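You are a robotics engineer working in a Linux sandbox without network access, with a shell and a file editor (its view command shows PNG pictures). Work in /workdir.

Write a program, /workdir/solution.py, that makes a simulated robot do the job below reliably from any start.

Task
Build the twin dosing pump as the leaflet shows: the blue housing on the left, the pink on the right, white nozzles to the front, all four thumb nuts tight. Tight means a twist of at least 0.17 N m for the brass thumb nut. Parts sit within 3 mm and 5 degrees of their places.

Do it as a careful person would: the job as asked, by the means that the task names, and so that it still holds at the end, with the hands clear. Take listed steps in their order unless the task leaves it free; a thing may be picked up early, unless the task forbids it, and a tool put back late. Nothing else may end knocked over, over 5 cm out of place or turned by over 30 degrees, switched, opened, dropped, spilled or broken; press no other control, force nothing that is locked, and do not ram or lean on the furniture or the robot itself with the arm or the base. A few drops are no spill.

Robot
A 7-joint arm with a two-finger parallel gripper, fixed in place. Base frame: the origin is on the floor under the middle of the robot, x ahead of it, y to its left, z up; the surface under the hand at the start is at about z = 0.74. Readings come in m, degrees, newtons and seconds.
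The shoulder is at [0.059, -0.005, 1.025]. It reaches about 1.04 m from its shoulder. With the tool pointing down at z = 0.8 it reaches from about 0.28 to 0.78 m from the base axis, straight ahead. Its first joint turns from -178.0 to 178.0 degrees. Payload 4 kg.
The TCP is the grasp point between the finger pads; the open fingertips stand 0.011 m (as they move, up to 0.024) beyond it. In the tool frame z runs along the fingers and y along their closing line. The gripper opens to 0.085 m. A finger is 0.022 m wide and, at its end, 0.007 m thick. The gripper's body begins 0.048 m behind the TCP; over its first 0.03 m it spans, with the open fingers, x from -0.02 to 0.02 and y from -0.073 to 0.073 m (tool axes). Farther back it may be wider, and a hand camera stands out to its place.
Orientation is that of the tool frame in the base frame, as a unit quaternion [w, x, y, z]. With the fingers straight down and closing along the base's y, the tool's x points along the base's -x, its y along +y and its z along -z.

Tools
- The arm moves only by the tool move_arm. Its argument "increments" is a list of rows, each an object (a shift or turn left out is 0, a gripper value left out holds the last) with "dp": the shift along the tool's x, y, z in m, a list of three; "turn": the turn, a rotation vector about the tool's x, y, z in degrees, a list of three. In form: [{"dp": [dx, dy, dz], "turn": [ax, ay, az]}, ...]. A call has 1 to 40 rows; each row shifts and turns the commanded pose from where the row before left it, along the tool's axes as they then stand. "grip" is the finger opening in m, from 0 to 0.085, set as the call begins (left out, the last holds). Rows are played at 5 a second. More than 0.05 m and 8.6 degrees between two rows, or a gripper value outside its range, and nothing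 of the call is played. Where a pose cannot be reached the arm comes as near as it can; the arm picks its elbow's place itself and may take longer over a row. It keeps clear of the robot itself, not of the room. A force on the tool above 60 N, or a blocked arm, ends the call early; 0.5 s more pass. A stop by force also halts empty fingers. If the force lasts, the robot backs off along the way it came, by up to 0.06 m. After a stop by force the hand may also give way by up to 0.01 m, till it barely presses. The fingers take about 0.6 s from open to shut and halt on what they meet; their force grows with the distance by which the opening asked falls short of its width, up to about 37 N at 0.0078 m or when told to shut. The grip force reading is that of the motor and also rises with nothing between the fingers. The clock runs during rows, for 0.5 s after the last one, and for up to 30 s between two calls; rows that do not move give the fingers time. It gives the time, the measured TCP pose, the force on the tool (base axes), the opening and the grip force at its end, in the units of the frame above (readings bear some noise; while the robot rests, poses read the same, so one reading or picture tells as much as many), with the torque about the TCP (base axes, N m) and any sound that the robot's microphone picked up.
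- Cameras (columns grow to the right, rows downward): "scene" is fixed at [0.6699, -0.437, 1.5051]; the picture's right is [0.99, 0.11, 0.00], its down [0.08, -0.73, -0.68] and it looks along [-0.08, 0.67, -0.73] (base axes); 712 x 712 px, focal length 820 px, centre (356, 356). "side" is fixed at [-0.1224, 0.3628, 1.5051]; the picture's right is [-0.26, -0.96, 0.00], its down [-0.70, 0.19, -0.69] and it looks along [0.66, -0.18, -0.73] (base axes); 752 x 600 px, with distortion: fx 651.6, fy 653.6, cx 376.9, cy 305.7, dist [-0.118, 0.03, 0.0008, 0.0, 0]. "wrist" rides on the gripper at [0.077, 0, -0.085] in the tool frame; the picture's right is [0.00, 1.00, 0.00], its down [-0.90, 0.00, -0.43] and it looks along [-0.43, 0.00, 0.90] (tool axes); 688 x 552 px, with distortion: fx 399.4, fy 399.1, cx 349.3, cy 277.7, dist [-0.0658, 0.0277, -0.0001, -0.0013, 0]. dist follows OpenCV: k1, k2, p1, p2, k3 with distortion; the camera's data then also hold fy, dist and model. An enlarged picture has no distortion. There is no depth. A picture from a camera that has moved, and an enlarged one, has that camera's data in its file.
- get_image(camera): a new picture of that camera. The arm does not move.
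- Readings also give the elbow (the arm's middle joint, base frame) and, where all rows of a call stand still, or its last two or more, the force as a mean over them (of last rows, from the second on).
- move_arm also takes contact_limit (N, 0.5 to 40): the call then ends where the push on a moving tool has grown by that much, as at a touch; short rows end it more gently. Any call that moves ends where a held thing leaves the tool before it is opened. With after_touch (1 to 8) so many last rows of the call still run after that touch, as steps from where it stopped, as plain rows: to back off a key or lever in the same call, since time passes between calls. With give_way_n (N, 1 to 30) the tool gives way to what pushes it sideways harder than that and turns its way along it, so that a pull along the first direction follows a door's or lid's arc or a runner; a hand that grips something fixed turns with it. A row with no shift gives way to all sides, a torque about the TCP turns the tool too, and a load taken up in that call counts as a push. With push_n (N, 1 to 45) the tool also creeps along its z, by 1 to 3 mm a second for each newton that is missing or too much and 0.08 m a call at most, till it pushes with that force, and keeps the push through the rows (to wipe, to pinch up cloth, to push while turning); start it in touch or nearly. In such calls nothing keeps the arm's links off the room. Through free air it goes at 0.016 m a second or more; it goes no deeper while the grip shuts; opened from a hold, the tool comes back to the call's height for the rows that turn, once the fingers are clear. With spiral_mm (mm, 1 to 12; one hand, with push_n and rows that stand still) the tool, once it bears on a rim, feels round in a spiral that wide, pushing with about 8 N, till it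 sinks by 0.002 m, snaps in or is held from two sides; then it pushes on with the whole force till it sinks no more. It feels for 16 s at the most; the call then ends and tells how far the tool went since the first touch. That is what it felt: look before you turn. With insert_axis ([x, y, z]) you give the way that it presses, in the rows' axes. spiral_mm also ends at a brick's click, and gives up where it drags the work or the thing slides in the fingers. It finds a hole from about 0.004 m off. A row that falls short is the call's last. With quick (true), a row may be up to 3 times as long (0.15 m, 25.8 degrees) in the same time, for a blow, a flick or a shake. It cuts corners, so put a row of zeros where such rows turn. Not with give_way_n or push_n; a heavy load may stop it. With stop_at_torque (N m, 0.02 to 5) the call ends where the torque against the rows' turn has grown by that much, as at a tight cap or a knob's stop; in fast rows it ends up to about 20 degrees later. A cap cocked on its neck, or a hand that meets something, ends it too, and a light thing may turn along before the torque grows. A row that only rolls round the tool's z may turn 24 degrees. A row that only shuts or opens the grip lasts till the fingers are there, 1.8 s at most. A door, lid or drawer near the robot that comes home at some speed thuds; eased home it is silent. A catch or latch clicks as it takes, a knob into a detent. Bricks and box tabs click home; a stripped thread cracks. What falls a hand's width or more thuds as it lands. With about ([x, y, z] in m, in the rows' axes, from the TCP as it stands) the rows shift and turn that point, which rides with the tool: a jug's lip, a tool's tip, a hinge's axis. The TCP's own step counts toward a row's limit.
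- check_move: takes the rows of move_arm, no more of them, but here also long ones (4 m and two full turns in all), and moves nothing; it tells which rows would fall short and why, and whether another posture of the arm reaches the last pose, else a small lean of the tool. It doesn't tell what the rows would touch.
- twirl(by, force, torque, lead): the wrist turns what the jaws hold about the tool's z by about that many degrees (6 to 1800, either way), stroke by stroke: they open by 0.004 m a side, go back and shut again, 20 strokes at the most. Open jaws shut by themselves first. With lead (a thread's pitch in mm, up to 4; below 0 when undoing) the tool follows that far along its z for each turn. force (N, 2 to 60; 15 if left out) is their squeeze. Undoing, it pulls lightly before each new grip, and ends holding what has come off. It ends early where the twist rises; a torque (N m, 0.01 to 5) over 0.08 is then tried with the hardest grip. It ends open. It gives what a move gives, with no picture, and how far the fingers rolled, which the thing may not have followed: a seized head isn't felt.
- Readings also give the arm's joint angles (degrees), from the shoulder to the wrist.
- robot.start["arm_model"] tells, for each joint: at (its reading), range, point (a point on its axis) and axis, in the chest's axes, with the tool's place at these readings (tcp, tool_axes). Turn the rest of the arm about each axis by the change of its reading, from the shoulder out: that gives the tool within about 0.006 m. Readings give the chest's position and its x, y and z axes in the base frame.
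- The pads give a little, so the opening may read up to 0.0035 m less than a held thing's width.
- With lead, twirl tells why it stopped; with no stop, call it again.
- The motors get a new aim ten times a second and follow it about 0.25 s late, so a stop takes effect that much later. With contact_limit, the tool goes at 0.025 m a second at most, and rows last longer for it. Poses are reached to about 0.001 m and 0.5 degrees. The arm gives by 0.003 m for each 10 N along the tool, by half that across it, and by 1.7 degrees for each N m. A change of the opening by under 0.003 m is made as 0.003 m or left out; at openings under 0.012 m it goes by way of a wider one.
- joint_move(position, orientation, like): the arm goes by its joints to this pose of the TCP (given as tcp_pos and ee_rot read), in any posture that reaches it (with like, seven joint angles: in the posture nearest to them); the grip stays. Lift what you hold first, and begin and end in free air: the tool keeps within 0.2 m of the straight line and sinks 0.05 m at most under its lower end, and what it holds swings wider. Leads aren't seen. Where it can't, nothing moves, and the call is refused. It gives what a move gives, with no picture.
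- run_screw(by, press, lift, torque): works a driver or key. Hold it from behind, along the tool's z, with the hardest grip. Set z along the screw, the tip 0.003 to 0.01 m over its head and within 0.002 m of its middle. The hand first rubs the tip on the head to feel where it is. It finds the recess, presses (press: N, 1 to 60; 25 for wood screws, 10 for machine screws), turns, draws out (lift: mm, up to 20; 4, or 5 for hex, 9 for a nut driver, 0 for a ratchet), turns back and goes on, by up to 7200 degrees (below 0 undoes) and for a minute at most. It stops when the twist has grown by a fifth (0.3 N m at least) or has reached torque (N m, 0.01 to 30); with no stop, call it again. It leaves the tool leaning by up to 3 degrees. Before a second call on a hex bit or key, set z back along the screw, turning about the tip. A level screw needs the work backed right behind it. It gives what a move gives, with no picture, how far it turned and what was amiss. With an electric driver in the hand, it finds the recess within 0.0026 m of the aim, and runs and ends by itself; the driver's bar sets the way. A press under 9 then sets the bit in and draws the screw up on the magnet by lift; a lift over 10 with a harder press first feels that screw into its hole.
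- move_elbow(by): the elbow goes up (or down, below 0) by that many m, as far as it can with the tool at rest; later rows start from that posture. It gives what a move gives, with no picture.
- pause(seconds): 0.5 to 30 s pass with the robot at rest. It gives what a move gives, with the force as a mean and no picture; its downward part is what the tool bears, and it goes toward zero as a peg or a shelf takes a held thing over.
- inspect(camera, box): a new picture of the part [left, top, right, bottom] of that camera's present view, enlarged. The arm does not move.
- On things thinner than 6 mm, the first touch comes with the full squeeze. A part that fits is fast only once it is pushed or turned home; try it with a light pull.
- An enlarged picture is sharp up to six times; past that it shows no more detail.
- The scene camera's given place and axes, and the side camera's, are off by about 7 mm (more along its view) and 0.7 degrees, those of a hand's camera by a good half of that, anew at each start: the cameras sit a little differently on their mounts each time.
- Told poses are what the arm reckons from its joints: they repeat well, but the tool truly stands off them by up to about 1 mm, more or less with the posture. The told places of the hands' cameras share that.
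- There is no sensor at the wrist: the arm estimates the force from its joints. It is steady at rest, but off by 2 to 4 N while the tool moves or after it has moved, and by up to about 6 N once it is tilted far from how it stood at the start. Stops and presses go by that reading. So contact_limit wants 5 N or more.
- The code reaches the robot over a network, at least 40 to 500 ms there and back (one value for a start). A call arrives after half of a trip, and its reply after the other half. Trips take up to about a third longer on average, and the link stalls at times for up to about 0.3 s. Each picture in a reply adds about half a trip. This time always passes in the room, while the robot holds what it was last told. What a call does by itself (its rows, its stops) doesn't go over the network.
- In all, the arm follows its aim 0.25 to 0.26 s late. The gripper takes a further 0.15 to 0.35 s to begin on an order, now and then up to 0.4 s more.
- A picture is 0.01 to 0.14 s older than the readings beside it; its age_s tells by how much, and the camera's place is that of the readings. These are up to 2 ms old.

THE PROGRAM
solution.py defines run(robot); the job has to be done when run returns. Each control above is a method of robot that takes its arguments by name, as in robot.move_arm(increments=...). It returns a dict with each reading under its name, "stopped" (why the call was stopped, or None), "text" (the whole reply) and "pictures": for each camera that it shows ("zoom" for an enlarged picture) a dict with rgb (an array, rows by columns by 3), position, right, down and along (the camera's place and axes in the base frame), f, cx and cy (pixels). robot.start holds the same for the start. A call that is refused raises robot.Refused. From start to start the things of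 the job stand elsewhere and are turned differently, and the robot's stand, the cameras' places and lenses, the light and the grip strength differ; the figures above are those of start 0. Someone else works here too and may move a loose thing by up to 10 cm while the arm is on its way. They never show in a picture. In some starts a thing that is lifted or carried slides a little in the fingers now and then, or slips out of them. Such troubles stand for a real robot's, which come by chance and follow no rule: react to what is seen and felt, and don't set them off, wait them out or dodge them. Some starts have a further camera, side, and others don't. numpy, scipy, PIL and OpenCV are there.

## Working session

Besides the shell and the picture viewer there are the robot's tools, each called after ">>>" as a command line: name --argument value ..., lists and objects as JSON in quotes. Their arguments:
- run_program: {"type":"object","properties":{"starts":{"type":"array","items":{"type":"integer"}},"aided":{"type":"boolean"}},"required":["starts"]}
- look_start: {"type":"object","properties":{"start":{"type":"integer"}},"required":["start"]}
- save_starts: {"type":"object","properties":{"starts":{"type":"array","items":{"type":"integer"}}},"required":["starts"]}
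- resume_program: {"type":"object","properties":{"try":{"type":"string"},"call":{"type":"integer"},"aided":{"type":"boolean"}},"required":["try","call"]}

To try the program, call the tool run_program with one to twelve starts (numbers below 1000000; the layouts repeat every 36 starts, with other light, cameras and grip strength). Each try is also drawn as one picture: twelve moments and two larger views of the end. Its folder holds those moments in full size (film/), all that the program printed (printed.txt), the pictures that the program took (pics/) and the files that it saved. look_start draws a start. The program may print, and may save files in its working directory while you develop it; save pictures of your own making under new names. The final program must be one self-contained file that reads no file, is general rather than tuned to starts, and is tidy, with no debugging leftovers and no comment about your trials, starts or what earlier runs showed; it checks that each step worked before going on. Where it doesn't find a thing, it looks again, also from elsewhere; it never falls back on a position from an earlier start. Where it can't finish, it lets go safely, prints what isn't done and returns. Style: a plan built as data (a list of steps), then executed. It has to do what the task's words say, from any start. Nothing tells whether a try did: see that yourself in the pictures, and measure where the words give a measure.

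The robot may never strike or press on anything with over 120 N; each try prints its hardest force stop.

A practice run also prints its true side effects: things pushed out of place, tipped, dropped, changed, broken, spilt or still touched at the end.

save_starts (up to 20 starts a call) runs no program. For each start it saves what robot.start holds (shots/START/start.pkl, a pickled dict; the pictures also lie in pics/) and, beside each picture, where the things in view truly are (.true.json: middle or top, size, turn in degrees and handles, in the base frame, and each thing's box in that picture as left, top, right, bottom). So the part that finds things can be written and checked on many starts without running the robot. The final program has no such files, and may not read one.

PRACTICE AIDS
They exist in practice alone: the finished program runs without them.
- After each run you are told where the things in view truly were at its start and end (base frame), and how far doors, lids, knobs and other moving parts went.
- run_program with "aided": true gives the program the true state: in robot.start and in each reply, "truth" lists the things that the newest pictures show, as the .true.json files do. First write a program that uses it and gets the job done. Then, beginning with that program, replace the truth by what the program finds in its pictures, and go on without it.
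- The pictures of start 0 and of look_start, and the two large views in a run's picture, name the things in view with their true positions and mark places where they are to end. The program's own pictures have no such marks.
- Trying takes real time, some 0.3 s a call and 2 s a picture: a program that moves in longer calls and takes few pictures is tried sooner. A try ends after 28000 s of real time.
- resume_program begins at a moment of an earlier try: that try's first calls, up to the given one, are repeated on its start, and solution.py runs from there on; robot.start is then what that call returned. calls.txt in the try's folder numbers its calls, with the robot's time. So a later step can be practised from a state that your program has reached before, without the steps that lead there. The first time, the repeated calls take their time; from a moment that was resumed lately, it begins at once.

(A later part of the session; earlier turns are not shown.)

```bash
cd /workdir/dev && cat p2_parts.py p4_eyes.py
```

```text
# ---------------------------------------------------------------- the parts (sizes in mm)

TABLE_Z, CLEAR_Z, LEAFLET_LEAN = 0.74, 0.875, 58.0
TRAY, TRAY_FLOOR, RIM = np.array([130.0, 135.0]), 4.0, 14.0
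DECK, DISC, SHAFT_TOP, THREAD, STUD_TOP = 53.0, 57.0, 69.2, 108.2, 112.0
BODY, SHAFT_X, STUD, PIN_CIRCLE, PITCH = np.array([112.5, 52.5]), 56.0, 28.5, 18.0, 1.0
ROTOR_TOP, PIN_TOP, PLATE_TOP = 7.9, 31.0, 48.7
NUT_SEAT = DECK + PLATE_TOP
PINS = PIN_CIRCLE * np.array([[1, 0], [-1, 0], [0, 1], [0, -1]])


def drive_shape():
    """The labelled front faces -y."""
    shape = Shape()
    shape.box([0, 0, DECK / 2], [*BODY, DECK / 2])
    for x in (-SHAFT_X, SHAFT_X):
        shape.circle(x, 0, DISC, 25, 40, 1)
        shape.circle(x, 0, 54.5, 27, 48, -1)
        shape.cylinder(x, 0, DECK, DISC, 25)
        shape.rectangle(x, 0, SHAFT_TOP, 3.45, 3.45, 4, 1)
        shape.box([x, 0, SHAFT_TOP - 6], [3.5, 3.5, 6])
        for corner in (-STUD, STUD):
            shape.circle(x + corner, corner, STUD_TOP, 1.52, 12)
            shape.cylinder(x + corner, corner, DECK, 99.5, 4.2)
            shape.cylinder(x + corner, corner, 103, STUD_TOP - 1, 2.5, 6)
    return shape


def rotor_shape(underside):
    shape = Shape()
    if underside:
        shape.rectangle(0, 0, 0, 4.35, 4.35, 4)
    shape.circle(0, 0, ROTOR_TOP, 25, 64)
    shape.circle(0, 0, 0, 25, 48)
    shape.cylinder(0, 0, 0, ROTOR_TOP, 25)
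    shape.rectangle(0, 0, ROTOR_TOP, 4.35, 4.35, 4)
    for x, y in PINS:
        shape.circle(x, y, PIN_TOP, 1.52, 12)
        shape.cylinder(x, y, ROTOR_TOP, 24, 2.5, 5)
        shape.cylinder(x, y, 24, PIN_TOP - 1, 2.5, 4)
    return shape


def roller_shape(underside):
    shape = Shape()
    for z in (0, 16) if underside else (16,):
        shape.circle(0, 0, z, 2.92, 24)
    shape.circle(0, 0, 16, 7, 40)
    shape.circle(0, 0, 0, 7, 32)
    shape.cylinder(0, 0, 0, 16, 7, 6)
    return shape


def cage_shape(underside):
    shape = Shape()
    shape.circle(0, 0, 4.7, 24, 64)
    shape.circle(0, 0, 0, 24, 48)
    shape.cylinder(0, 0, 0, 4.7, 24)
    shape.cylinder(0, 0, 4.7, 14.5, 7.45, 3)
    for (x, y), z in product(PINS, (0, 4.7) if underside else (4.7,)):
        shape.circle(x, y, z, 2.97, 16)
    return shape


def housing_shape(underside):
    """The nozzles point to -y. The lid is clear, so it hides nothing."""
    shape = Shape()
    for z, r in product((0, 45) if underside else (45,), (27.3, 30.95)):
        shape.circle(0, 0, z, r, 56)
    shape.cylinder(0, 0, 0, 45, 30.95, 12 * underside)
    shape.rectangle(0, 0, PLATE_TOP, 36.8, 36.8, 12)
    for corner in (-STUD, STUD):
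        shape.circle(corner, corner, PLATE_TOP, 3.28, 16)
    shape.box([0, 0, 55], [14, 6, 6.4], -45)
    shape.rectangle(0, 0, 61.5, 13.7, 5.8, 7, 0, -45, 0.2)
    return shape


def housing_bulk():
    shape = housing_shape(False)
    shape.box([0, 0, PLATE_TOP / 2], [37, 37, PLATE_TOP / 2])
    for x in (-15, 15):
        shape.box([x, -37, 13], [5, 10, 13])
    return shape


def nut_shape(underside):
    shape = Shape()
    angles, radii = np.radians(np.arange(0, 360, 10)), np.tile([12.5, 11.7], 18)
    teeth = np.stack([radii * np.cos(angles), radii * np.sin(angles)], 1)
    shape.circle(0, 0, 13, 2.8, 32, -1)
    shape.polygon(teeth, 13, 2, margin=0.33)
    shape.cylinder(0, 0, 4, 13, 11.7)
    shape.cylinder(0, 0, 0, 4, 6.5)
    if underside:
        shape.circle(0, 0, 0, 2.8, 32, -1)
        shape.circle(0, 0, 0, 6.5, 32)
        shape.polygon(teeth, 4, 2, margin=0.33)
        for (x, y), z in product(teeth[::2], (6, 8.5, 11)):
            shape.edge(np.array([[x, y, z]]), UP, np.array([x, y, 0]) / 12.5, 0)
    return shape


def tray_shape():
    shape = Shape()
    shape.rectangle(0, 0, RIM, *TRAY, 24, 1, margin=0.06)
    shape.rectangle(0, 0, RIM, *(TRAY - 3), 24, -1, margin=0.06)
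    for side in (-1, 1):
        shape.box([side * (TRAY[0] - 1.5), 0, RIM / 2], [2, TRAY[1], RIM / 2])
        shape.box([0, side * (TRAY[1] - 1.5), RIM / 2], [TRAY[0], 2, RIM / 2])
    return shape


@dataclass(eq=False)
class Kind:
    name: str
    model: Callable      # makes its shape, with or without the edges that show only from below
    radius: float
    height: float
    period: float        # it looks the same after this turn; 0 if it is round
    rings: tuple         # the level of its most telling circles, then their radii
    grips: tuple = ()    # the closing direction (None for any) and the width of each way to hold it upright
    tip: float = 0.0     # the level of the fingertips on it
    ledge: float = 0.0   # the level of what lies under the fingertips
    girths: tuple = ()   # the closing direction, the width and the span of levels of each way to hold it at all
    patch: tuple = (0, 0)  # the radius and level of a circle that shows its colour
    tint: tuple = ()     # the ranges of log(red / green) and log(green / blue) there
    bulk: Shape = None

    def __post_init__(self):
        self.shape, self.allround = self.model(False), self.model(True)
        self.core, self.bulk = self.allround.core(), self.bulk or self.shape
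        self.middle = self.height / 2 * MM * UP
        self.extent = np.linalg.norm(self.bulk.skin() - self.middle, axis=1).max()


DRIVE = Kind("drive", lambda underside: drive_shape(), 115, STUD_TOP, 180, (54.5, 27))
ROTOR = Kind("rotor", rotor_shape, 25, PIN_TOP, 90, (ROTOR_TOP, 25), ((None, 50),), 1.5,
             girths=((None, 50, 0, ROTOR_TOP),), patch=(11, ROTOR_TOP), tint=((-0.2, 0.14), (-0.3, 0.14)))
ROLLER = Kind("roller", roller_shape, 7, 16, 0, (16, 2.9, 7), ((None, 14),), 7,
              girths=((None, 14, 0, 16),), patch=(5, 16), tint=((-0.15, 0.15), (-0.2, 0.25)))
CAGE = Kind("roller cage", cage_shape, 24, 15, 90, (4.7, 24), ((None, 14.9),), 8, 4.7,
            girths=((None, 48, 0, 4.7), (None, 14.9, 6, 14)), patch=(12, 4.7), tint=((0.15, 1.2), (0.03, 1.6)))
BLUE = Kind("blue housing", housing_shape, 52, 62, 360, (45, 27.3, 31), ((45, 11.8), (-45, 27.4)), 50.5, PLATE_TOP,
            girths=((0, 73.6, 45, PLATE_TOP), (90, 73.6, 45, PLATE_TOP), (45, 11.8, 52, 61), (-45, 27.4, 52, 61)),
            patch=(3, 62), tint=((-1.2, -0.1), (-1.3, -0.2)), bulk=housing_bulk())
PINK = replace(BLUE, name="pink housing", tint=((0.08, 0.9), (-0.7, -0.05)))
NUT = Kind("thumb nut", nut_shape, 12.5, 13, 20, (13, 2.8, 12.1), ((None, 24.6),), 4.5, girths=((None, 24.6, 4, 13),))
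PARTS = (BLUE, PINK, CAGE, ROTOR, ROLLER, NUT)
TRAY_SHAPE = tray_shape()


@dataclass(eq=False)
class Thing:
    kind: Kind
    pose: np.ndarray

    @property
    def position(self):
        return self.pose[:3, 3]

    @property
    def middle(self):
        return place(self.pose, self.kind.middle)


# ---------------------------------------------------------------- the plan

@dataclass(eq=False)
class Step:
    """A part goes to the spot (mm) on the part of an earlier step, or on the drive if base is None."""
    name: str
    kind: Kind
    base: "Step"
    spot: tuple
    entry: float       # how high above its seat it meets what guides it


def make_plan():
    sides = (("left", -SHAFT_X, BLUE), ("right", SHAFT_X, PINK))
    rotors = [Step(f"{side} rotor", ROTOR, None, (x, 0, DISC), SHAFT_TOP - DISC) for side, x, _ in sides]
    rollers = [Step(f"roller {i + 1} of the {rotor.name}", ROLLER, rotor, (*pin, ROTOR_TOP), PIN_TOP - ROTOR_TOP)
               for rotor in rotors for i, pin in enumerate(PINS)]
    level = ROTOR_TOP + ROLLER.height
    cages = [Step(f"cage of the {rotor.name}", CAGE, rotor, (0, 0, level), PIN_TOP - level) for rotor in rotors]
    housings = [Step(kind.name, kind, None, (x, 0, DECK), 33) for _, x, kind in sides]
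    nuts = [Step(f"{row} thumb nut on the {side}", NUT, None, (x + y, y, NUT_SEAT), STUD_TOP - NUT_SEAT)
            for side, x, _ in sides for row, y in (("front", -STUD), ("back", STUD))]
    return rotors + rollers + cages + housings + nuts


PLAN = make_plan()


# ---------------------------------------------------------------- the wrist camera

MOUNT = frame([0.077, 0, -0.085], turn([0, -25.5, 0]) @ turn([0, 0, 90]))
SIGHT = np.array([-0.3, 0, 0.95])


def calibrate(sightings, correction):
    """Works out how the camera sits on its mount, from fits of the drive made at several stations.

    A sighting is the corrected camera pose with the fit made from it. Returns the new correction,
    the drive's pose, and how badly each sighting agrees with them (1 is as expected).
    """
    first = sightings[0][1].pose
    drive = frame([*first[:2, 3], TABLE_Z], yaw=yaw_of(first))
    prior = np.diag(np.array([4, 4, 6, 0.5, 0.5, 0.5, 100, 100, 0.8, 0.1, 0.1, 100]) ** -2.0)
    matrix, pull, equations = prior.copy(), prior @ np.append(offset(correction, np.eye(4)), np.zeros(6)), []
    for camera, found in sightings:
        axes = camera[:3, :3]
        lever = np.cross(axes.T, (found.pose[:3, 3] - camera[:3, 3]) / MM).T * np.pi / 180
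        sway = np.block([[axes, lever], [np.zeros((3, 3)), axes]])
        weight = np.linalg.inv(4 * found.doubt + sway @ np.diag(np.repeat([0.25, 0.05], 3) ** 2) @ sway.T)
        slopes, error = np.hstack([sway, -np.eye(6)]), offset(found.pose, drive)
        matrix += slopes.T @ weight @ slopes
        pull += slopes.T @ weight @ error
        equations.append((slopes, error, weight))
    step = -np.linalg.solve(matrix, pull)
    misfits = [np.sqrt((e + s @ step) @ w @ (e + s @ step) / 6) for s, e, w in equations]
    return correction @ nudged(np.eye(4), step[:6]), nudged(drive, step[6:]), misfits


def locate(kind, pose, views, slack, swing=0.0, rise=1.0):
    """Fits a thing that stands upright within slack (mm) and swing (degrees) of the pose."""
    grain = max(0.7, slack / 7)
    steps = spaced(-slack, slack, grain)
    angles = spaced(-swing, swing, np.degrees(1.5 * grain / kind.radius)) if kind.period else [0]
    start = seek(kind.shape, spun(pose, angles), views[-1:], lattice(steps, steps, [0]), grain)
    reaches = [reach for reach in (6, 3) if reach < 3 * grain] + [1.5, 0.8, 0.4]
    return fit(kind.shape, start, views, (slack, slack, rise, 0.2, 0.2, swing + 1), reaches, pose)


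def locate_held(kind, view, grasp):
    """Fits the part in the fingers. It is near grasp, unless it has slid, swung or spun between the pads."""
    pose, axes = view.tool @ grasp, view.tool[:3, :3]

    def settle(poses, along_x, along_z):
        start = seek(kind.shape, poses, [view], lattice(along_x, [0], along_z) @ axes.T, 0.7)
        return fit(kind.shape, start, [view], (2, 1, 2, 1, 4, 2), axes=axes)

    found = settle([pose], [0], [0])
    if found.share > 0.7:
        return found
    pads = view.tool @ frame([0, 0, 0.018])
    swings = [pads @ frame(rotation=turn([0, swing, 0])) @ inverse(pads) @ pose for swing in range(-9, 10, 3)]
    fits, near = [settle(swings, spaced(-7, 7, 0.7), spaced(-4, 8, 0.7))], spaced(-2, 2, 0.7)
    if kind.period > 45:
        fits += [settle(spun(start, range(-16, 17, 2)), near, near) for start in (pose, fits[0].pose)]
    slid = max(fits, key=merit)
    return slid if merit(slid) > merit(found) + 0.12 * found.count else found


def ring_places(view, level, radii, count):
    """Where the view shows circles of these radii (mm) on that level, the best first."""
    eye, along = view.pose[:3, 3], view.pose[:3, 2]
    if view.layout is None:
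        distance = (TABLE_Z - eye[2]) / along[2]
        view.layout = Layout([view], eye + distance * along, 1.1 * distance, TABLE_Z, distance / 380)
    gain = (eye[2] - TABLE_Z) / (eye[2] - level)
    normals = np.tile(np.exp(2j * np.pi * np.arange(90) / 90), len(radii))
    response = view.layout.response(np.repeat(radii, 90) * MM * gain * normals, normals)
    return [eye[:2] + (xy - eye[:2]) / gain for xy, _ in view.layout.peaks(response, 8 * MM, 0.22, count)]


def has_tint(kind, colours):
    ratios, limits = -np.diff(colours), np.reshape(kind.tint, (-1, 2))
    return not kind.tint or ((limits[:, 0] < ratios) & (ratios < limits[:, 1])).all(-1)


def has_colour(kind, pose, view):
    (radius, level), angles = kind.patch, np.radians(np.arange(22.5, 360, 45))
    points = np.column_stack([radius * np.cos(angles), radius * np.sin(angles), np.full(8, level)]) * MM
    return has_tint(kind, view.colour(place(pose, points)))


def detect(view, kind):
    """Where the view may show things of that kind standing on the table or in a tray, the likeliest first."""
    z, fits = TABLE_Z + TRAY_FLOOR * MM / 2, []
    near = lattice((-1.5, 0, 1.5), (-1.5, 0, 1.5), [0])
    for xy in ring_places(view, z + kind.rings[0] * MM, kind.rings[1:], 14 if kind.radius < 20 else 4):
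        pose = frame([*xy, z])
        if has_colour(kind, pose, view):
            pose = seek(kind.shape, spun(pose, np.arange(0, min(kind.period, 180) or 1, 4)), [view], near, 1.5)
            fits.append(fit(kind.shape, pose, [view], (3, 3, 3, 0.2, 0.2, 5), (3, 1.5, 0.8)))
    least = 0.5 * sum(map(len, kind.shape.edges))
    return [found.pose for found in sorted(fits, key=lambda found: -found.share)
            if found.share > 0.35 and found.count > least]


def nozzle_evidence(view, pose):
    """Positive if white nozzles show where a housing at that pose has them, negative if they don't."""
    eye, evidence = view.pose[:3, 3], 0.0
    for x in (-15, 15):
        line = lattice([x], np.linspace(-45, -39, 5), [21])
        points = place(pose, line)
        if view.shows(points) and not BLUE.shape.hides(line, place(inverse(pose), eye), 2 * MM).any():
            across = np.cross(pose[:3, 1], points[2] - eye)
            blue = {step: view.colour(points + step * MM * across / np.linalg.norm(across))[2]
                    for step in (-7, -5, -1.5, 0, 1.5, 5, 7)}
            flank = max(min(blue[-7], blue[-5]), min(blue[5], blue[7]))
            evidence += np.clip(max(blue[-1.5], blue[0], blue[1.5]) - flank - 0.12, -0.15, 0.3)
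    return evidence


def facing(view, pose):
    """Positive if the housing faces as the pose says, negative if it faces the other way."""
    return nozzle_evidence(view, pose) - nozzle_evidence(view, pose @ frame(yaw=180))


def label_contrast(view, drive):
    """How much redder the face at -y is on its right than on its left. The front has a blue and a pink label."""
    colours = [np.median([view.colour(place(drive, lattice([side * x], [-BODY[1]], (26, 31, 36, 41))))
                          for x in range(16, 100, 5)], 0) for side in (-1, 1)]
    return float((colours[1] - colours[0]) @ [1, 0, -1])


def detect_drive(view, shape, rings):
    """The best fit of the drive that the view offers, or None. rings are the top circles of its two sides."""
    fits = []
    for a, b in product(*(ring_places(view, TABLE_Z + ring[0] * MM, ring[1:], 6) for ring in rings)):
        if abs(np.linalg.norm(b - a) / MM - 2 * SHAFT_X) < 8:
            pose = frame([*(a + b) / 2, TABLE_Z], yaw=np.degrees(np.arctan2(*(b - a)[::-1])))
            fits.append(fit(shape, pose, [view], (5, 5, 8, 0.5, 0.5, 3), (3, 1.5, 0.8)))
    return max((found for found in fits if found.share > 0.38), key=lambda found: found.share, default=None)


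def detect_trays(views, middle):
    layout = Layout(views, middle, 0.6, TABLE_Z + RIM * MM, 2.5 * MM)
    score, yaws = layout.best_turns(np.vstack(TRAY_SHAPE.edges), np.arange(0, 180, 1.5))
    fits = [fit(TRAY_SHAPE, frame([*xy, TABLE_Z], yaw=yaws[index]), views, (4, 4, 0.5, 0.1, 0.1, 2), (4, 2, 1))
            for xy, index in layout.peaks(score, 0.12, 0.45, 4)]
    return [found.pose for found in fits if found.share > 0.3]


def detect_leaflet(views, trays, robot):
    """Points that cover the leaflet, which leans back from a straight foot behind the two trays."""
    left, right = sorted((tray[:3, 3] for tray in trays), key=lambda at: np.arctan2(*(at - robot)[1::-1]))[::-1]
    row = frame((left + right) / 2, yaw=np.degrees(np.arctan2(*(right - left)[1::-1])))
    layout = Layout(views, place(row, [0, 0.2, 0]), 0.35, TABLE_Z, 2.5 * MM)
    foot = Shape()
    foot.edge(lattice(spaced(-190, 190, 4), [0], [0]) / MM, [1, 0, 0], [0, 1, 0], 0)
    score, yaws = layout.best_turns(foot.edges[0], yaw_of(row) + np.arange(-12, 13, 1))
    for xy, index in layout.peaks(score, 0.04, 0.4, 10):
        if place(inverse(row), [*xy, 0])[1] > (TRAY[1] + 10) * MM:
            board = frame([*xy, TABLE_Z], turn([0, 0, yaws[index]]) @ turn([LEAFLET_LEAN, 0, 0]))
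            return place(board, lattice(spaced(-250, 250, 10), spaced(0, 310, 10), [10]))
    return np.zeros((0, 3))


class Eyes:
    """Takes pictures with the wrist camera."""

    def __init__(self, robot, hand):
        self.robot, self.hand = robot, hand
        self.correction = np.eye(4)
        self.lens = View(robot.start["pictures"]["wrist"])

    def view(self, picture):
        view = View(picture, self.correction)
        view.tool = view.told @ inverse(MOUNT)
        view.blockers.append((finger_shape(self.hand.opening), view.tool, 1.2 * MM))
        self.hand.align(view.tool)
        return view

    def whole(self):
        return self.view(self.robot.get_image(camera="wrist")["pictures"]["wrist"])

    def station(self, point, heading, tilt, distance):
        """A pose of the tool from which the camera sees the point, clear of the fingers, at that distance."""
        axes = pointing(heading, tilt)
        return self.hand.within_reach(frame(point - axes @ (distance * SIGHT + MOUNT[:3, 3]), axes))

    def close_up(self, point, radius):
        """An enlarged view of what lies within radius (mm) of the point."""
        lens = self.lens
        lens.pose = self.hand.pose @ MOUNT @ self.correction
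        half = np.clip(2 * radius * lens.scale(point) / lens.size[1], 1 / 6, 0.95) * lens.size / 2
        middle = np.clip(lens.project(point), half + 1, lens.size - half - 1)
        box = np.round([*(middle - half), *(middle + half)], 1).tolist()
        return self.view(self.robot.inspect(camera="wrist", box=box)["pictures"]["zoom"])
```

```bash
cd /workdir/dev && cat p1_vision.py; cat x_drop.py; cat debug.py; cat t_flip.py; cat t_s3.py
```

```text
"""Builds the twin dosing pump of the leaflet, guided by the wrist camera.

Lengths are in metres and angles in degrees, except where a name or a comment says mm.
A pose is a 4 by 4 matrix. The frame of a part has its origin in the middle of its foot.
"""
from collections import namedtuple
from copy import copy
from dataclasses import dataclass, replace
from functools import cache
from itertools import product
from typing import Callable

import cv2
import numpy as np
from scipy.spatial.transform import Rotation

MM = 1e-3
UP = np.array([0.0, 0.0, 1.0])


class Trouble(Exception):
    """Something did not work, and the step has to be tried afresh."""


class DeadEnd(Trouble):
    """Trying again would not help."""


# ---------------------------------------------------------------- geometry


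def turn(vector):
    """Rotation matrix of a rotation vector in degrees."""
    return Rotation.from_rotvec(np.asarray(vector, float), degrees=True).as_matrix()


def turn_of(matrix):
    return Rotation.from_matrix(matrix).as_rotvec(degrees=True)


def frame(position=(0, 0, 0), rotation=None, yaw=0.0):
    pose = np.eye(4)
    pose[:3, :3] = turn([0, 0, yaw]) if rotation is None else rotation
    pose[:3, 3] = position
    return pose


def inverse(pose):
    return frame(-pose[:3, :3].T @ pose[:3, 3], pose[:3, :3].T)


def place(pose, points):
    return np.asarray(points, float) @ pose[:3, :3].T + pose[:3, 3]


def nudged(pose, step):
    """The pose shifted by step[:3] (mm) and turned about its origin by step[3:] (degrees)."""
    return frame(pose[:3, 3] + np.asarray(step[:3]) * MM, turn(step[3:]) @ pose[:3, :3])


def yaw_of(pose):
    return float(np.degrees(np.arctan2(pose[1, 0], pose[0, 0])))


def lean_of(pose):
    return float(np.degrees(np.arccos(np.clip(pose[2, 2], -1, 1))))


def upright(pose):
    return frame(pose[:3, 3], yaw=yaw_of(pose))


def wrap(angle, period=360.0):
    return (angle + period / 2) % period - period / 2


def apart(a, b):
    """The level distance between points."""
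    return np.linalg.norm(a[..., :2] - b[..., :2], axis=-1)


def spaced(first, last, step):
    return np.linspace(first, last, int(np.ceil(abs(last - first) / step)) + 1)


class Shape:
    """Edges to look for and solids that hide them. Built in mm, z up from the foot."""

    def __init__(self):
        self.edges, self.cylinders, self.boxes = [], [], []
        self._skin = None

    def edge(self, points, tangents, outward, sign):
        """sign is 1 where the inside is the brighter side, -1 where it is the darker, else 0."""
        ones = np.ones((len(points), 1))
        self.edges.append(np.hstack([points * MM, tangents * ones, outward * ones, sign * ones]))

    def circle(self, x, y, z, r, count, sign=0):
        a = (np.arange(count) + 0.5) * 2 * np.pi / count
        out = np.stack([np.cos(a), np.sin(a), 0 * a], 1)
        self.edge([x, y, z] + r * out, np.cross([0, 0, 1], out), out, sign)

    def polygon(self, corners, z, count, sign=0, margin=0.12):
        """A level polygon with its corners given counter-clockwise."""
        corners = np.array([[x, y, z] for x, y in corners], float)
        sides = np.repeat(np.roll(corners, -1, 0) - corners, count, 0)
        along = sides / np.linalg.norm(sides, axis=1, keepdims=True)
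        share = np.tile(np.linspace(margin, 1 - margin, count), len(corners))[:, None]
        self.edge(np.repeat(corners, count, 0) + share * sides, along, np.cross(along, UP), sign)

    def rectangle(self, x, y, z, half_x, half_y, count, sign=0, yaw=0.0, margin=0.12):
        corners = np.array([[1, 1], [-1, 1], [-1, -1], [1, -1]]) * [half_x, half_y]
        self.polygon(corners @ turn([0, 0, yaw])[:2, :2].T + [x, y], z, count, sign, margin)

    def cylinder(self, x, y, low, high, r, count=0):
        """An upright solid; with count, its two outlines are edges as well."""
        self.cylinders.append((x * MM, y * MM, low * MM, high * MM, r * MM, count))

    def box(self, centre, half, yaw=0.0):
        self.boxes.append((frame(np.array(centre) * MM, yaw=yaw), np.array(half) * MM))

    def add(self, other, pose):
        """Takes in another shape that stands upright at the pose."""
        rows = np.vstack(other.edges)
        turned = (rows[:, 3:9].reshape(-1, 3) @ pose[:3, :3].T).reshape(-1, 6)
        self.edges.append(np.hstack([place(pose, rows[:, :3]), turned, rows[:, 9:]]))
        for x, y, low, high, r, count in other.cylinders:
            x, y, z = place(pose, [x, y, 0])
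            self.cylinders.append((x, y, z + low, z + high, r, count))
        self.boxes += [(pose @ box, half) for box, half in other.boxes]

    def core(self):
        """Only what looks the same however the shape is turned about its axis."""
        shape = Shape()
        radii = [np.linalg.norm(rows[:, :2], axis=1) for rows in self.edges]
        shape.edges = [rows for rows, r in zip(self.edges, radii) if r.min() > 0.93 * r.max()]
        shape.cylinders = [each for each in self.cylinders if each[:2] == (0, 0)]
        return shape

    def samples(self, eye):
        """Rows of point, tangent, outward direction and sign, as seen from eye."""
        rows = list(self.edges)
        for x, y, low, high, r, count in self.cylinders:
            dx, dy = eye[0] - x, eye[1] - y
            spread = np.arccos(min(1.0, r / max(np.hypot(dx, dy), 1e-9)))
            for a in np.arctan2(dy, dx) + np.array([spread, -spread]):
                c, s = np.cos(a), np.sin(a)
                row = np.tile([x + r * c, y + r * s, 0, 0, 0, 1, c, s, 0, 0], (count, 1))
                row[:, 2] = low + (high - low) * np.linspace(0.15, 0.9, count)
                rows.append(row)
        return np.vstack(rows)

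    def skin(self):
        """Points that cover the solids' sides and tops."""
        if self._skin is None:
            points = []
            for x, y, low, high, r, _ in self.cylinders:
                rings = [(r, z) for z in spaced(low, high, 3 * MM)] + [(q, high) for q in spaced(0, r, 5 * MM)]
                for q, z in rings:
                    a = spaced(0, 2 * np.pi, min(0.6, 2.5 * MM / max(q, 1e-4)))
                    points.append(np.stack([x + q * np.cos(a), y + q * np.sin(a), z + 0 * a], 1))
            for pose, half in self.boxes:
                step = np.clip(np.sort(half)[1] / 6, 2.5 * MM, 10 * MM)
                grid = np.stack(np.meshgrid(*(spaced(-h, h, step) for h in half)), -1).reshape(-1, 3)
                points.append(place(pose, grid[(np.abs(grid) >= half - 1e-9).any(1)]))
            self._skin = np.vstack(points)
        return self._skin

    def lowest(self, pose):
        return float((self.skin() @ pose[2, :3]).min() + pose[2, 3])

    def hides(self, points, eye, grow):
        """Which points lie behind the solids, these being grown by grow (m)."""
        hidden = np.zeros(len(points), bool)
        ray = eye - points
        ray = np.where(np.abs(ray) < 1e-9, 1e-9, ray)
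        a = (ray[:, :2] ** 2).sum(1)
        for x, y, low, high, r, _ in self.cylinders:
            d = points[:, :2] - [x, y]
            b = (d * ray[:, :2]).sum(1)
            root = b * b - a * ((d * d).sum(1) - (r + grow) ** 2)
            half = np.sqrt(np.maximum(root, 0))
            z0, z1 = (low - grow - points[:, 2]) / ray[:, 2], (high + grow - points[:, 2]) / ray[:, 2]
            enter = np.maximum(np.maximum((-b - half) / a, np.minimum(z0, z1)), 0)
            leave = np.minimum(np.minimum((-b + half) / a, np.maximum(z0, z1)), 1)
            hidden |= (root > 0) & (enter < leave)
        for pose, half in self.boxes:
            p, d = (points - pose[:3, 3]) @ pose[:3, :3], ray @ pose[:3, :3]
            d = np.where(np.abs(d) < 1e-9, 1e-9, d)
            t0, t1 = (-half - grow - p) / d, (half + grow - p) / d
            hidden |= np.maximum(np.minimum(t0, t1).max(1), 0) < np.minimum(np.maximum(t0, t1).min(1), 1)
        return hidden


# ---------------------------------------------------------------- pictures

class View:
    """A picture with its camera. told is the camera's pose as read, pose the corrected one."""

    def __init__(self, picture, correction=np.eye(4)):
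        self.rgb = np.asarray(picture["rgb"], np.uint8)
        axes = np.stack([picture["right"], picture["down"], picture["along"]], 1)
        self.told = frame(picture["position"], Rotation.from_matrix(axes).as_matrix())
        self.pose = self.told @ correction
        self.focal = np.array([picture["f"], picture.get("fy", picture["f"])])
        self.centre = np.array([picture["cx"], picture["cy"]]) - 0.5
        self.dist = picture.get("dist")
        self.size = np.array(self.rgb.shape[1::-1])
        self.tool = self.layout = None
        self.blockers = []
        self._slopes = {}

    def behind(self, *blockers):
        """The same view, with more things in the way."""
        view = copy(self)
        view.blockers = self.blockers + list(blockers)
        return view

    def bare(self):
        view = copy(self)
        view.blockers = []
        return view

    def blurred(self, sigma):
        view = copy(self)
        view.rgb = cv2.GaussianBlur(self.rgb, (0, 0), sigma)
        return view

    def project(self, points):
        local = (np.asarray(points, float) - self.pose[:3, 3]) @ self.pose[:3, :3]
        flat = local[..., :2] / np.maximum(local[..., 2:], 1e-3)
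        if self.dist is not None:
            k1, k2, p1, p2, k3 = self.dist
            x, y = flat[..., 0], flat[..., 1]
            r2 = np.minimum(x * x + y * y, 2.0)
            k = 1 + r2 * (k1 + r2 * (k2 + r2 * k3))
            flat = np.stack([x * k + 2 * p1 * x * y + p2 * (r2 + 2 * x * x),
                             y * k + p1 * (r2 + 2 * y * y) + 2 * p2 * x * y], -1)
        return flat * self.focal + self.centre

    def flat(self, corner, size, z, step):
        """The picture laid out on the level z, x along its columns, with a mask of what it covers."""
        x, y = (corner[i] + step * np.arange(size[i]) for i in (0, 1))
        grid = np.stack([*np.meshgrid(x, y), np.full((len(y), len(x)), z)], -1)
        pixels = self.project(grid)
        image = cv2.remap(self.rgb, pixels.astype(np.float32), None, cv2.INTER_CUBIC)
        return image, self.inside(pixels)

    def colours(self, points):
        """The colours at the points, as logarithms."""
        pixels = self.project(points).astype(np.float32)
        return np.log(cv2.remap(self.rgb, pixels[None], None, cv2.INTER_LINEAR)[0] + 8.0)

    def colour(self, points):
        return np.log(np.exp(self.colours(points)).mean(0))

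    def inside(self, pixels, margin=2):
        return ((pixels >= margin) & (pixels < self.size - 1 - margin)).all(-1)

    def blocked(self, points):
        """Which points lie behind the blockers; each is a shape, its pose, and a margin (m)."""
        hidden = np.zeros(len(points), bool)
        for shape, pose, margin in self.blockers:
            back = inverse(pose)
            hidden |= shape.hides(place(back, points), place(back, self.pose[:3, 3]), margin)
        return hidden

    def shows(self, points):
        return self.inside(self.project(points), 10).all() and not self.blocked(points).any()

    def scale(self, point):
        """Pixels to a millimetre at that point."""
        return self.focal[0] * MM / max((point - self.pose[:3, 3]) @ self.pose[:3, 2], 0.01)

    def slopes(self, blur):
        """Colour gradients along columns and rows, as the height of a step edge."""
        blur = round(blur * 2) / 2
        if blur not in self._slopes:
            smooth = cv2.GaussianBlur(np.sqrt(self.rgb.astype(np.float32) + 8) * 16, (0, 0), blur)
            gain = 2.5 * np.hypot(blur, 1.0) / 8
            self._slopes[blur] = [cv2.Sobel(smooth, cv2.CV_32F, i, 1 - i, scale=gain) for i in (1, 0)]
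        return self._slopes[blur]

    def outline(self, shape, pose):
        """The shape's visible edge samples: their index, points, pixels, normals and signs."""
        eye = place(inverse(pose), self.pose[:3, 3])
        rows = shape.samples(eye)
        points = place(pose, rows[:, :3])
        pixels = self.project(points)
        keep = self.inside(pixels, 4) & ~shape.hides(rows[:, :3], eye, -0.15 * MM) & ~self.blocked(points)
        tangent = self.project(place(pose, rows[:, :3] + 1e-4 * rows[:, 3:6])) - pixels
        outward = self.project(place(pose, rows[:, :3] + 1e-4 * rows[:, 6:9])) - pixels
        length = np.linalg.norm(tangent, axis=1)
        keep &= length > 0.01 * self.scale(pose[:3, 3])
        normal = tangent[:, ::-1] * [1, -1] / np.maximum(length, 1e-9)[:, None]
        normal *= np.where((normal * outward).sum(1) < 0, -1, 1)[:, None]
        return np.flatnonzero(keep), rows[keep, :3], pixels[keep], normal[keep], rows[keep, 9]

    def strength(self, pixels, normal, sign, blur):
        """How much of an edge with that normal and sign lies at pixels (samples by places by 2)."""
        at = np.ascontiguousarray(pixels, np.float32)
        gx, gy = (cv2.remap(g, at, None, cv2.INTER_LINEAR) for g in self.slopes(blur))
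        nx, ny = (normal[:, i, None, None].astype(np.float32) for i in (0, 1))
        across, along = gx * nx + gy * ny, gy * nx - gx * ny
        size = np.sqrt(np.einsum("ijk,ijk->ij", across, across) / 3)
        stray = np.sqrt(np.einsum("ijk,ijk->ij", along, along) / 3)
        wrong = across.sum(2) * sign[:, None] > 0
        return np.where(wrong, 0, size) * (stray < 0.6 * size + 1)

    def match(self, shape, pose, reach):
        """The picture's edges within reach (mm) of the shape's: index, points, normals, pixels, weights."""
        index, points, pixels, normal, sign = self.outline(shape, pose)
        if not len(index):
            return index, points, normal, pixels, sign
        span = max(2.5, reach * self.scale(pose[:3, 3]))
        blur = float(np.clip(span / 6, 1, 3))
        offsets = np.arange(-np.ceil(span) - 1, np.ceil(span) + 2)
        s = self.strength(pixels[:, None] + offsets[None, :, None] * normal[:, None], normal, sign, blur)
        before, here, after = s[:, :-2], s[:, 1:-1], s[:, 2:]
        peak = (here > before) & (here >= after) & (here > 5) & (before > 0) & (after > 0)
        worth = peak * here / (here + 25) * np.exp(-(offsets[1:-1] / span) ** 2)
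        best, each = worth.argmax(1), np.arange(len(s))
        a, b, c = before[each, best], here[each, best], after[each, best]
        shift = offsets[1:-1][best] + 0.5 * (a - c) / np.minimum(a - 2 * b + c, -1e-6) * peak[each, best]
        return index, points, normal, pixels + shift[:, None] * normal, peak[each, best] * b / (b + 12)


Fit = namedtuple("Fit", "pose share count doubt")


def merit(found):
    """Ranks fits of one shape: the edges that they explain count for them, those that they lack against them."""
    return found.count * (found.share - 0.35)


def misfit(view, pose, points, normal, found):
    """Distances (mm) of model points from the edges found, and their change with a nudge of the pose."""
< truncated lines 338-351 >
...:
    """Moves the shape onto the pictures' edges.

    spread tells how far (mm, degrees, along the given axes) it may be from expected. share is the
    part of its visible outline that then lies on an edge, doubt the covariance of the pose found.
    """
    expected = pose if expected is None else expected
    basis = np.kron(np.eye(2), axes)
    prior = basis @ np.diag(np.asarray(spread, float) ** -2) @ basis.T
    for reach in reaches:
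        matches = [view.match(shape, pose, reach)[1:] for view in views]
        for _ in range(4):
            matrix, pull, good, count = prior.copy(), prior @ offset(pose, expected), 0, 0
            for view, (points, normal, found, weight) in zip(views, matches):
                pixel = 1 / view.scale(pose[:3, 3])
                error, slopes = misfit(view, pose, points, normal, found)
                trust = weight / (1 + (error / max(reach / 4, 0.6 * pixel)) ** 2) / max(0.12, 0.6 * pixel) ** 2
                matrix += slopes.T @ (slopes * trust[:, None])
                pull += slopes.T @ (error * trust)
                good += ((weight > 0) & (np.abs(error) < max(0.25, 0.9 * pixel))).sum()
                count += len(points)
            pose = nudged(pose, -np.linalg.solve(matrix, pull))
    return Fit(pose, good / max(count, 12), count, np.linalg.inv(matrix))


def seek(shape, poses, views, shifts, grain):
    """Of all the poses, each moved by all the shifts (m, grain mm apart), the one that fits best."""
    best, best_score = poses[0], -np.inf
    for pose in poses:
        total = np.zeros(len(shifts))
        for view in views:
            _, points, _, normal, sign = view.outline(shape, pose)
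            if len(points):
                blur = float(np.clip(0.6 * grain * view.scale(pose[:3, 3]), 1, 5))
                pixels = view.project(place(pose, points)[:, None] + shifts)
                s = view.strength(pixels, normal, sign, blur)
                total += (s / (s + 20) - 0.15).sum(0)
        if total.max() > best_score:
            best, best_score = frame(pose[:3, 3] + shifts[total.argmax()], pose[:3, :3]), total.max()
    return best


def lattice(*ranges):
    """All combinations of the values (mm) along x, y and z, as shifts in m."""
    return np.array(list(product(*ranges)), float) * MM


def spun(pose, angles):
    return [pose @ frame(yaw=angle) for angle in angles]


class Layout:
    """The edges of some views, laid out on the level z. Their directions are kept as doubled angles."""

    def __init__(self, views, middle, half, z, step):
        self.corner, self.z, self.step = np.asarray(middle[:2]) - half, z, step
        count = int(2 * half / step)
        total, cover = np.zeros((count, count), np.complex64), np.zeros((count, count), np.float32)
        for view in views:
            image, seen = view.flat(self.corner, (count, count), z, step)
            smooth = cv2.GaussianBlur(np.sqrt(image.astype(np.float32) + 8) * 16, (0, 0), 0.8)
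            slope = cv2.Sobel(smooth, cv2.CV_32F, 1, 0) + 1j * cv2.Sobel(smooth, cv2.CV_32F, 0, 1)
            field = (slope * slope).mean(2)
            total += field / (np.abs(field) + 600) * seen
            cover += seen
        self.field = total / np.maximum(cover, 1)

    def response(self, points, normals, weights=1.0):
        """How well an outline (complex points about its middle, and their normals) fits at each place."""
        weights = weights * np.ones(len(points))
        half = int(np.abs(points).max() / self.step) + 2
        kernel = np.zeros((2 * half + 1, 2 * half + 1), np.complex64)
        x, y = (np.round(part / self.step).astype(int) + half for part in (points.real, points.imag))
        np.add.at(kernel, (y, x), normals ** 2 * weights / weights.sum())
        return sum(cv2.filter2D(part(self.field), -1, part(kernel), borderType=cv2.BORDER_CONSTANT)
                   for part in (np.real, np.imag))

    def best_turns(self, edges, yaws):
        """For each place, how well the level edges of a shape fit there at best, and at which of the yaws."""
        points, normals = edges[:, 0] + 1j * edges[:, 1], edges[:, 6] + 1j * edges[:, 7]
        best, turns = np.zeros(self.field.shape), np.zeros(self.field.shape)
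        for yaw, spin in zip(yaws, np.exp(1j * np.radians(yaws))):
            response = self.response(points * spin, normals * spin)
            turns[response > best] = yaw
            best = np.maximum(best, response)
        return best, turns

    def peaks(self, response, gap, least, count):
        """The best places in a response that lie at least gap apart: their x and y, and their index in it."""
        size = 2 * int(gap / self.step) + 1
        rows, columns = np.nonzero((response == cv2.dilate(response, np.ones((size, size)))) & (response > least))
        best = np.argsort(-response[rows, columns])[:count]
        return [(self.corner + self.step * np.array([columns[i], rows[i]]), (rows[i], columns[i])) for i in best]

# ---- dev: deliberate test drops, no run-down
def _screw(self, step): self.let_go()
Job.screw = _screw
_mount, _DROPPED = Job.mount, set()
def _mount2(self, step):
    if step not in _DROPPED and step in _TEST:
        _DROPPED.add(step); hand = self.hand
        share = _RNG.uniform(0.0, 0.95); at = hand.aim[:3, 3] + share * (self.bench.seat(step)[:3, 3] - hand.aim[:3, 3])
        tilt = _RNG.choice([0, 45, 70, 85, 85]); at[2] = self.level() + 0.02 * (tilt > 50)
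        pose = hand.within_reach(frame(at, pointing(hand.bearing(at) + _RNG.choice([-90, 90]), tilt)))
        note('TESTDROP', step.name, round(share, 2), tilt)
        try: hand.travel(pose, self.level())
        except Trouble: pass
        hand.follow([hand.aim] * 3, WIDE_OPEN)
        raise Trouble('test drop')
    return _mount(self, step)
Job.mount = _mount2
def run(robot):
    global _RNG, _TEST
    _RNG = np.random.default_rng(int(abs(robot.start['tcp_pos'][1]) * 1e4) + SEED)
    job = Job(robot)
    job.insist(job.get_bearings); job.insist(job.survey)
    plan = [PLAN[i] for i in (0, 2, 3, 4, 5, 10, 12, 14, 15)]
    _TEST = [PLAN[i] for i in (0, 2, 3, 10, 12, 14, 15)]
    for step in plan:
        if step.base and step.base not in job.bench.built: continue
        if step.kind is NUT and PLAN[12] not in job.bench.built: continue
        try: job.insist(job.do, step)
        except Trouble as e:
            print('skipped', step.name, e); note('SKIPPED', step.name, e); job.stray = None
            if job.held: break
            _DROPPED.discard(step); _TEST = [s for s in _TEST if s is not step]
            try: job.insist(job.do, step)
            except Trouble: job.stray = None
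    job.withdraw()
SEED = 1


# ================= development hooks
import pickle, sys, time, os, traceback
np.set_printoptions(precision=2, suppress=True, linewidth=170)
_LOG = open('log.txt', 'w'); _N = [0]; _JOB = [None]
def note(*a):
    t = _JOB[0].hand.reply.get('t') if _JOB[0] else 0
    print(f'[{t}]', *a, file=_LOG, flush=True)
_fit = fit
def fit(shape, pose, views, spread, reaches=(1.5, 0.8, 0.4), expected=None, axes=np.eye(3)):
    f = _fit(shape, pose, views, spread, reaches, expected, axes)
    who = [sys._getframe(i).f_code.co_name for i in (1, 2, 3)]
    if any(w in QUIET for w in who): return f
    _N[0] += 1
    d = offset(f.pose, pose if expected is None else expected)
    d = np.concatenate([d[:3] @ axes, d[3:] @ axes])
    name = next((k.name for k in (DRIVE, ROTOR, ROLLER, CAGE, BLUE, PINK, NUT) if k.shape is shape), 'shape')
    note(f'  fit{_N[0]}', who[1] if who[0] in ('locate', 'settle') else who[0], name, d, f'{f.share:.2f}/{f.count}', (f.pose[:3, 3] * 1e3).round(1), round(yaw_of(f.pose), 1))
    v = max(views[::-1], key=lambda v: v.scale(f.pose[:3, 3]))
    im = v.rgb[:, :, ::-1].copy()
    for p in v.outline(shape, f.pose)[2]:
        cv2.circle(im, (int(round(p[0] * 16)), int(round(p[1] * 16))), 24, (0, 255, 0), -1, cv2.LINE_AA, 4)
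    cv2.imwrite(f'fit{_N[0]:03d}.jpg', im, [cv2.IMWRITE_JPEG_QUALITY, 80])
    return f
QUIET = ('detect', 'detect_drive', 'detect_trays', 'stray_fits', 'triangulate', 'fit_stray')
_init = Job.__init__
def _init2(self, robot):
    _init(self, robot); _JOB[0] = self
Job.__init__ = _init2
def _trace(cls, name, show):
    f = getattr(cls, name)
    def g(self, *a, **k):
        t0 = time.process_time()
        try: r = f(self, *a, **k)
        except Exception as e:
            if not getattr(e, 'seen', False): note('TROUBLE in', name, e if isinstance(e, Trouble) else 'BUG ' + traceback.format_exc()); e.seen = True
            raise
        if show: note(name, show(self, a, r), f'cpu {time.process_time() - t0:.1f}')
        return r
    setattr(cls, name, g)
def _hold(self, a, r):
    t = r.tool
    return f'{a[0].kind.name} twist {self.hand.twist(t):.0f} tilt {turn_of(pointing(heading_of(t)).T @ t[:3, :3])[1]:.0f} rel {(inverse(t) @ a[0].pose)[:3, 3] * 1e3} w {r.width} cost {r.cost:.1f}'
_trace(Planner, 'hold', _hold)
_trace(Job, 'do', lambda s, a, r: f'{a[0].name} DONE joints {s.hand.reply["joint angles"]} {s.hand.wrist(s.hand.pose)}')
_trace(Job, 'calibrate', lambda s, a, r: offset(s.eyes.correction, np.eye(4)))
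_trace(Hand, 'set_grip', lambda s, a, r: f'{a[0]} -> {r:.1f} {s.reply["finger_force"]} N {s.reply["force"]}')
_trace(Hand, 'feel', lambda s, a, r: f'left {r:.1f} {s.reply["force"]} {"STOP" if s.reply["stopped"] else ""}')
_trace(Job, 'find_front', lambda s, a, r: f'{s.bench.drive[:3, 3] * 1e3} {yaw_of(s.bench.drive):.1f}')
_trace(Job, 'survey', lambda s, a, r: f'trays {len(s.bench.trays)} leaflet {len(s.bench.fixtures[-1]) if s.bench.fixtures else 0} ' + str({k.name: sum(t.kind is k for t in s.bench.loose) for k in PARTS}))
_trace(Job, 'set_down', lambda s, a, r: '')
_trace(Job, 'get_bearings', None)
_trace(Hand, 'can_travel', None)
def _spy(name, show):
    f = globals()[name]
    def g(*a, **k):
        r = f(*a, **k); note('  ', name, show(a, r)); return r
    globals()[name] = g
_spy('label_contrast', lambda a, r: f'{r:.2f}')
_spy('facing', lambda a, r: f'{r:.2f}')
_spy('calibrate', lambda a, r: np.array(r[2]))
_confirm = Job.confirm
def _confirm2(self, thing):
    _confirm(self, thing); note('   confirm', thing.kind.name, thing in self.bench.loose)
Job.confirm = _confirm2
_follow = Hand.follow
def _follow2(self, *a, **k):
    r = _follow(self, *a, **k)
    if r and 'contact_limit' not in k: note('STOPPED', r, self.reply['force'], self.reply['grip_width'], self.reply['tcp_pos'])
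    if 'sound' in self.reply or 'heard' in self.reply: note('SOUND', self.reply.get('sound'), self.reply.get('heard'))
    return r
Hand.follow = _follow2
_insist = Job.insist
def _insist2(self, action, *a):
    if time.time() - _T0 > LIMIT: raise Trouble('dev time limit')
    return _insist(self, action, *a)
Job.insist = _insist2
_T0, LIMIT = time.time(), 12000
_unwind = Hand.unwind
def _unwind2(self):
    j = self.joints; _unwind(self)
    if self.joints is not j: note('UNWOUND', j, self.joints)
Hand.unwind = _unwind2
_run = Hand.run
def _run2(self, poses, grip=None):
    try: _run(self, poses, grip)
    except Trouble:
        note('RUNFAIL', offset(self.pose, poses[-1]), self.joints, self.twist(poses[-1]), self.wrist(poses[-1]), self.reply['text'].splitlines()[-1][:200]); raise
Hand.run = _run2
_tri, _NEX = triangulate, [0]
def triangulate(kind, spot, views):
    F = _tri(kind, spot, views); f = F[0]; _NEX[0] += 1; ims = []
    for v in views:
        im = v.rgb[:, :, ::-1].copy()
        for p in v.outline(kind.allround, f.pose)[2]:
            cv2.circle(im, (int(round(p[0] * 16)), int(round(p[1] * 16))), 24, (0, 255, 0), -1, cv2.LINE_AA, 4)
        ims.append(cv2.resize(im, (400, 320), interpolation=cv2.INTER_AREA))
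    cv2.imwrite(f'ex{_NEX[0]:02d}.jpg', np.hstack(ims))
    pickle.dump((kind.name, spot, [(cv2.imencode('.jpg', v.rgb, [1, 95])[1], v.pose, v.focal, v.centre, v.tool) for v in views], f.pose), open(f'ex{_NEX[0]:02d}.pkl', 'wb'))
    note('  ex', _NEX[0]); return F
_trace(Planner, 'stray_hold', _hold)
_trace(Job, 'search', lambda s, a, r: 'found')
_trace(Job, 'retrieve', lambda s, a, r: f'RETRIEVED {a[0].name} {"in seat" if a[0] in s.bench.built else ""}')
_recover = Job.recover
def _recover2(self):
    had = self.held; _recover(self)
    if had and self.held is None: note('DROP', had.kind.name, self.stray * 1e3)
Job.recover = _recover2
from runlib import *
def go(d,tmin=0,tmax=1e9):
    d='/workdir/runs/'+d; corr=correction(d); C=[c for c in calls(d) if c[2] in('inspect','get_image')]
    files=[x for x in sorted(glob.glob(f'{d}/pics/*.json'),key=lambda f:int(os.path.basename(f).split('_')[0])) if '/000_' not in x]
    out=[]
    for l in open(d+'/log.txt'):
        f=fitline(l)
        if not(f and f['name']=='thumb nut' and f['who'] in('confirm','look_at') and f['share']>0.55 and tmin<f['t']<tmax): continue
        best=None
        for c,fn in zip(C,files):
            if c[2]=='inspect' and f['t']-.1<c[1]<f['t']+12:
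                p=json.load(open(fn)); p['rgb']=np.zeros((552,688,3),np.uint8); v=View(p,corr)
                e=np.linalg.norm(v.project(place(f['pose'],NUT.middle))-v.size/2)/v.scale(f['pose'][:3,3])
                if e<12: best=fn; break
        if not best: continue
        p=json.load(open(best)); p['rgb']=cv2.imread(best[:-4]+'png')[:,:,::-1]; v=View(p,corr)
        pose=locate(NUT,f['pose'],[v],1.5,3,1).pose
        a,b=(fit_stray(NUT,q,[v]) for q in (pose,flipped(NUT,pose)))
        out.append((f['who'][0],f['share'],round(merit(a)),round(merit(b))))
    return out
print(go('027_start27',797,815),go('027_start27',1030,1050),go('027_start1',1255,1280))
R=sum((go(f'026_start{n}') for n in (25,29,30,32,34,35,39,41,43,47)),[])
print(len(R),sorted(R,key=lambda r:r[2]-r[3])[:8])
from runlib import *
def test(d, call, kind, z=0.744):
    d='/workdir/runs/'+d; corr=correction(d); v=pic(d,call,corr)
    v.blockers.append((finger_shape(85), v.tool, 1.2*MM))
    eye, along = v.pose[:3,3], v.pose[:3,2]
    mid = eye + along*(z-eye[2])/along[2]
    spots=[mid+s for s in lattice(range(-400,401,100), range(-400,401,100), [0])]
    spots=[s for s in spots if v.shows(s[None]) and np.linalg.norm(s-eye)<0.5]
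    inside=0.9*(kind.core.skin()-kind.middle)+kind.middle
    print(d[-11:],kind.name,[(round(g.score,2),*(g.spot[:2]*1e3).round().tolist(),round(lean_of(g.pose)),round(float(np.mean(has_tint(kind,v.colours(place(g.pose,inside))))),2)) for g in detect_strays(v,kind,spots)[:4]], [(p[:2,3]*1e3).round() for p in detect(v,kind)])
def after(d,t): return [c[0] for c in calls('/workdir/runs/'+d) if c[2]=='get_image' and c[1]>t][0]
if __name__=='__main__':
  for d,t,k in (('025_start5',3280,BLUE),('025_start1',829.4,BLUE),('025_start9',1140,BLUE),('025_start14',1214,BLUE),('025_start5',3208,BLUE),('025_start9',1063,BLUE),('025_start14',1134,BLUE),('025_start9',157,ROTOR),('025_start14',143,ROTOR),('025_start5',156,ROTOR),('025_start9',656,CAGE),('025_start1',1188,NUT),('025_start1',437,ROLLER)):
    test(d,after(d,t),k)
```

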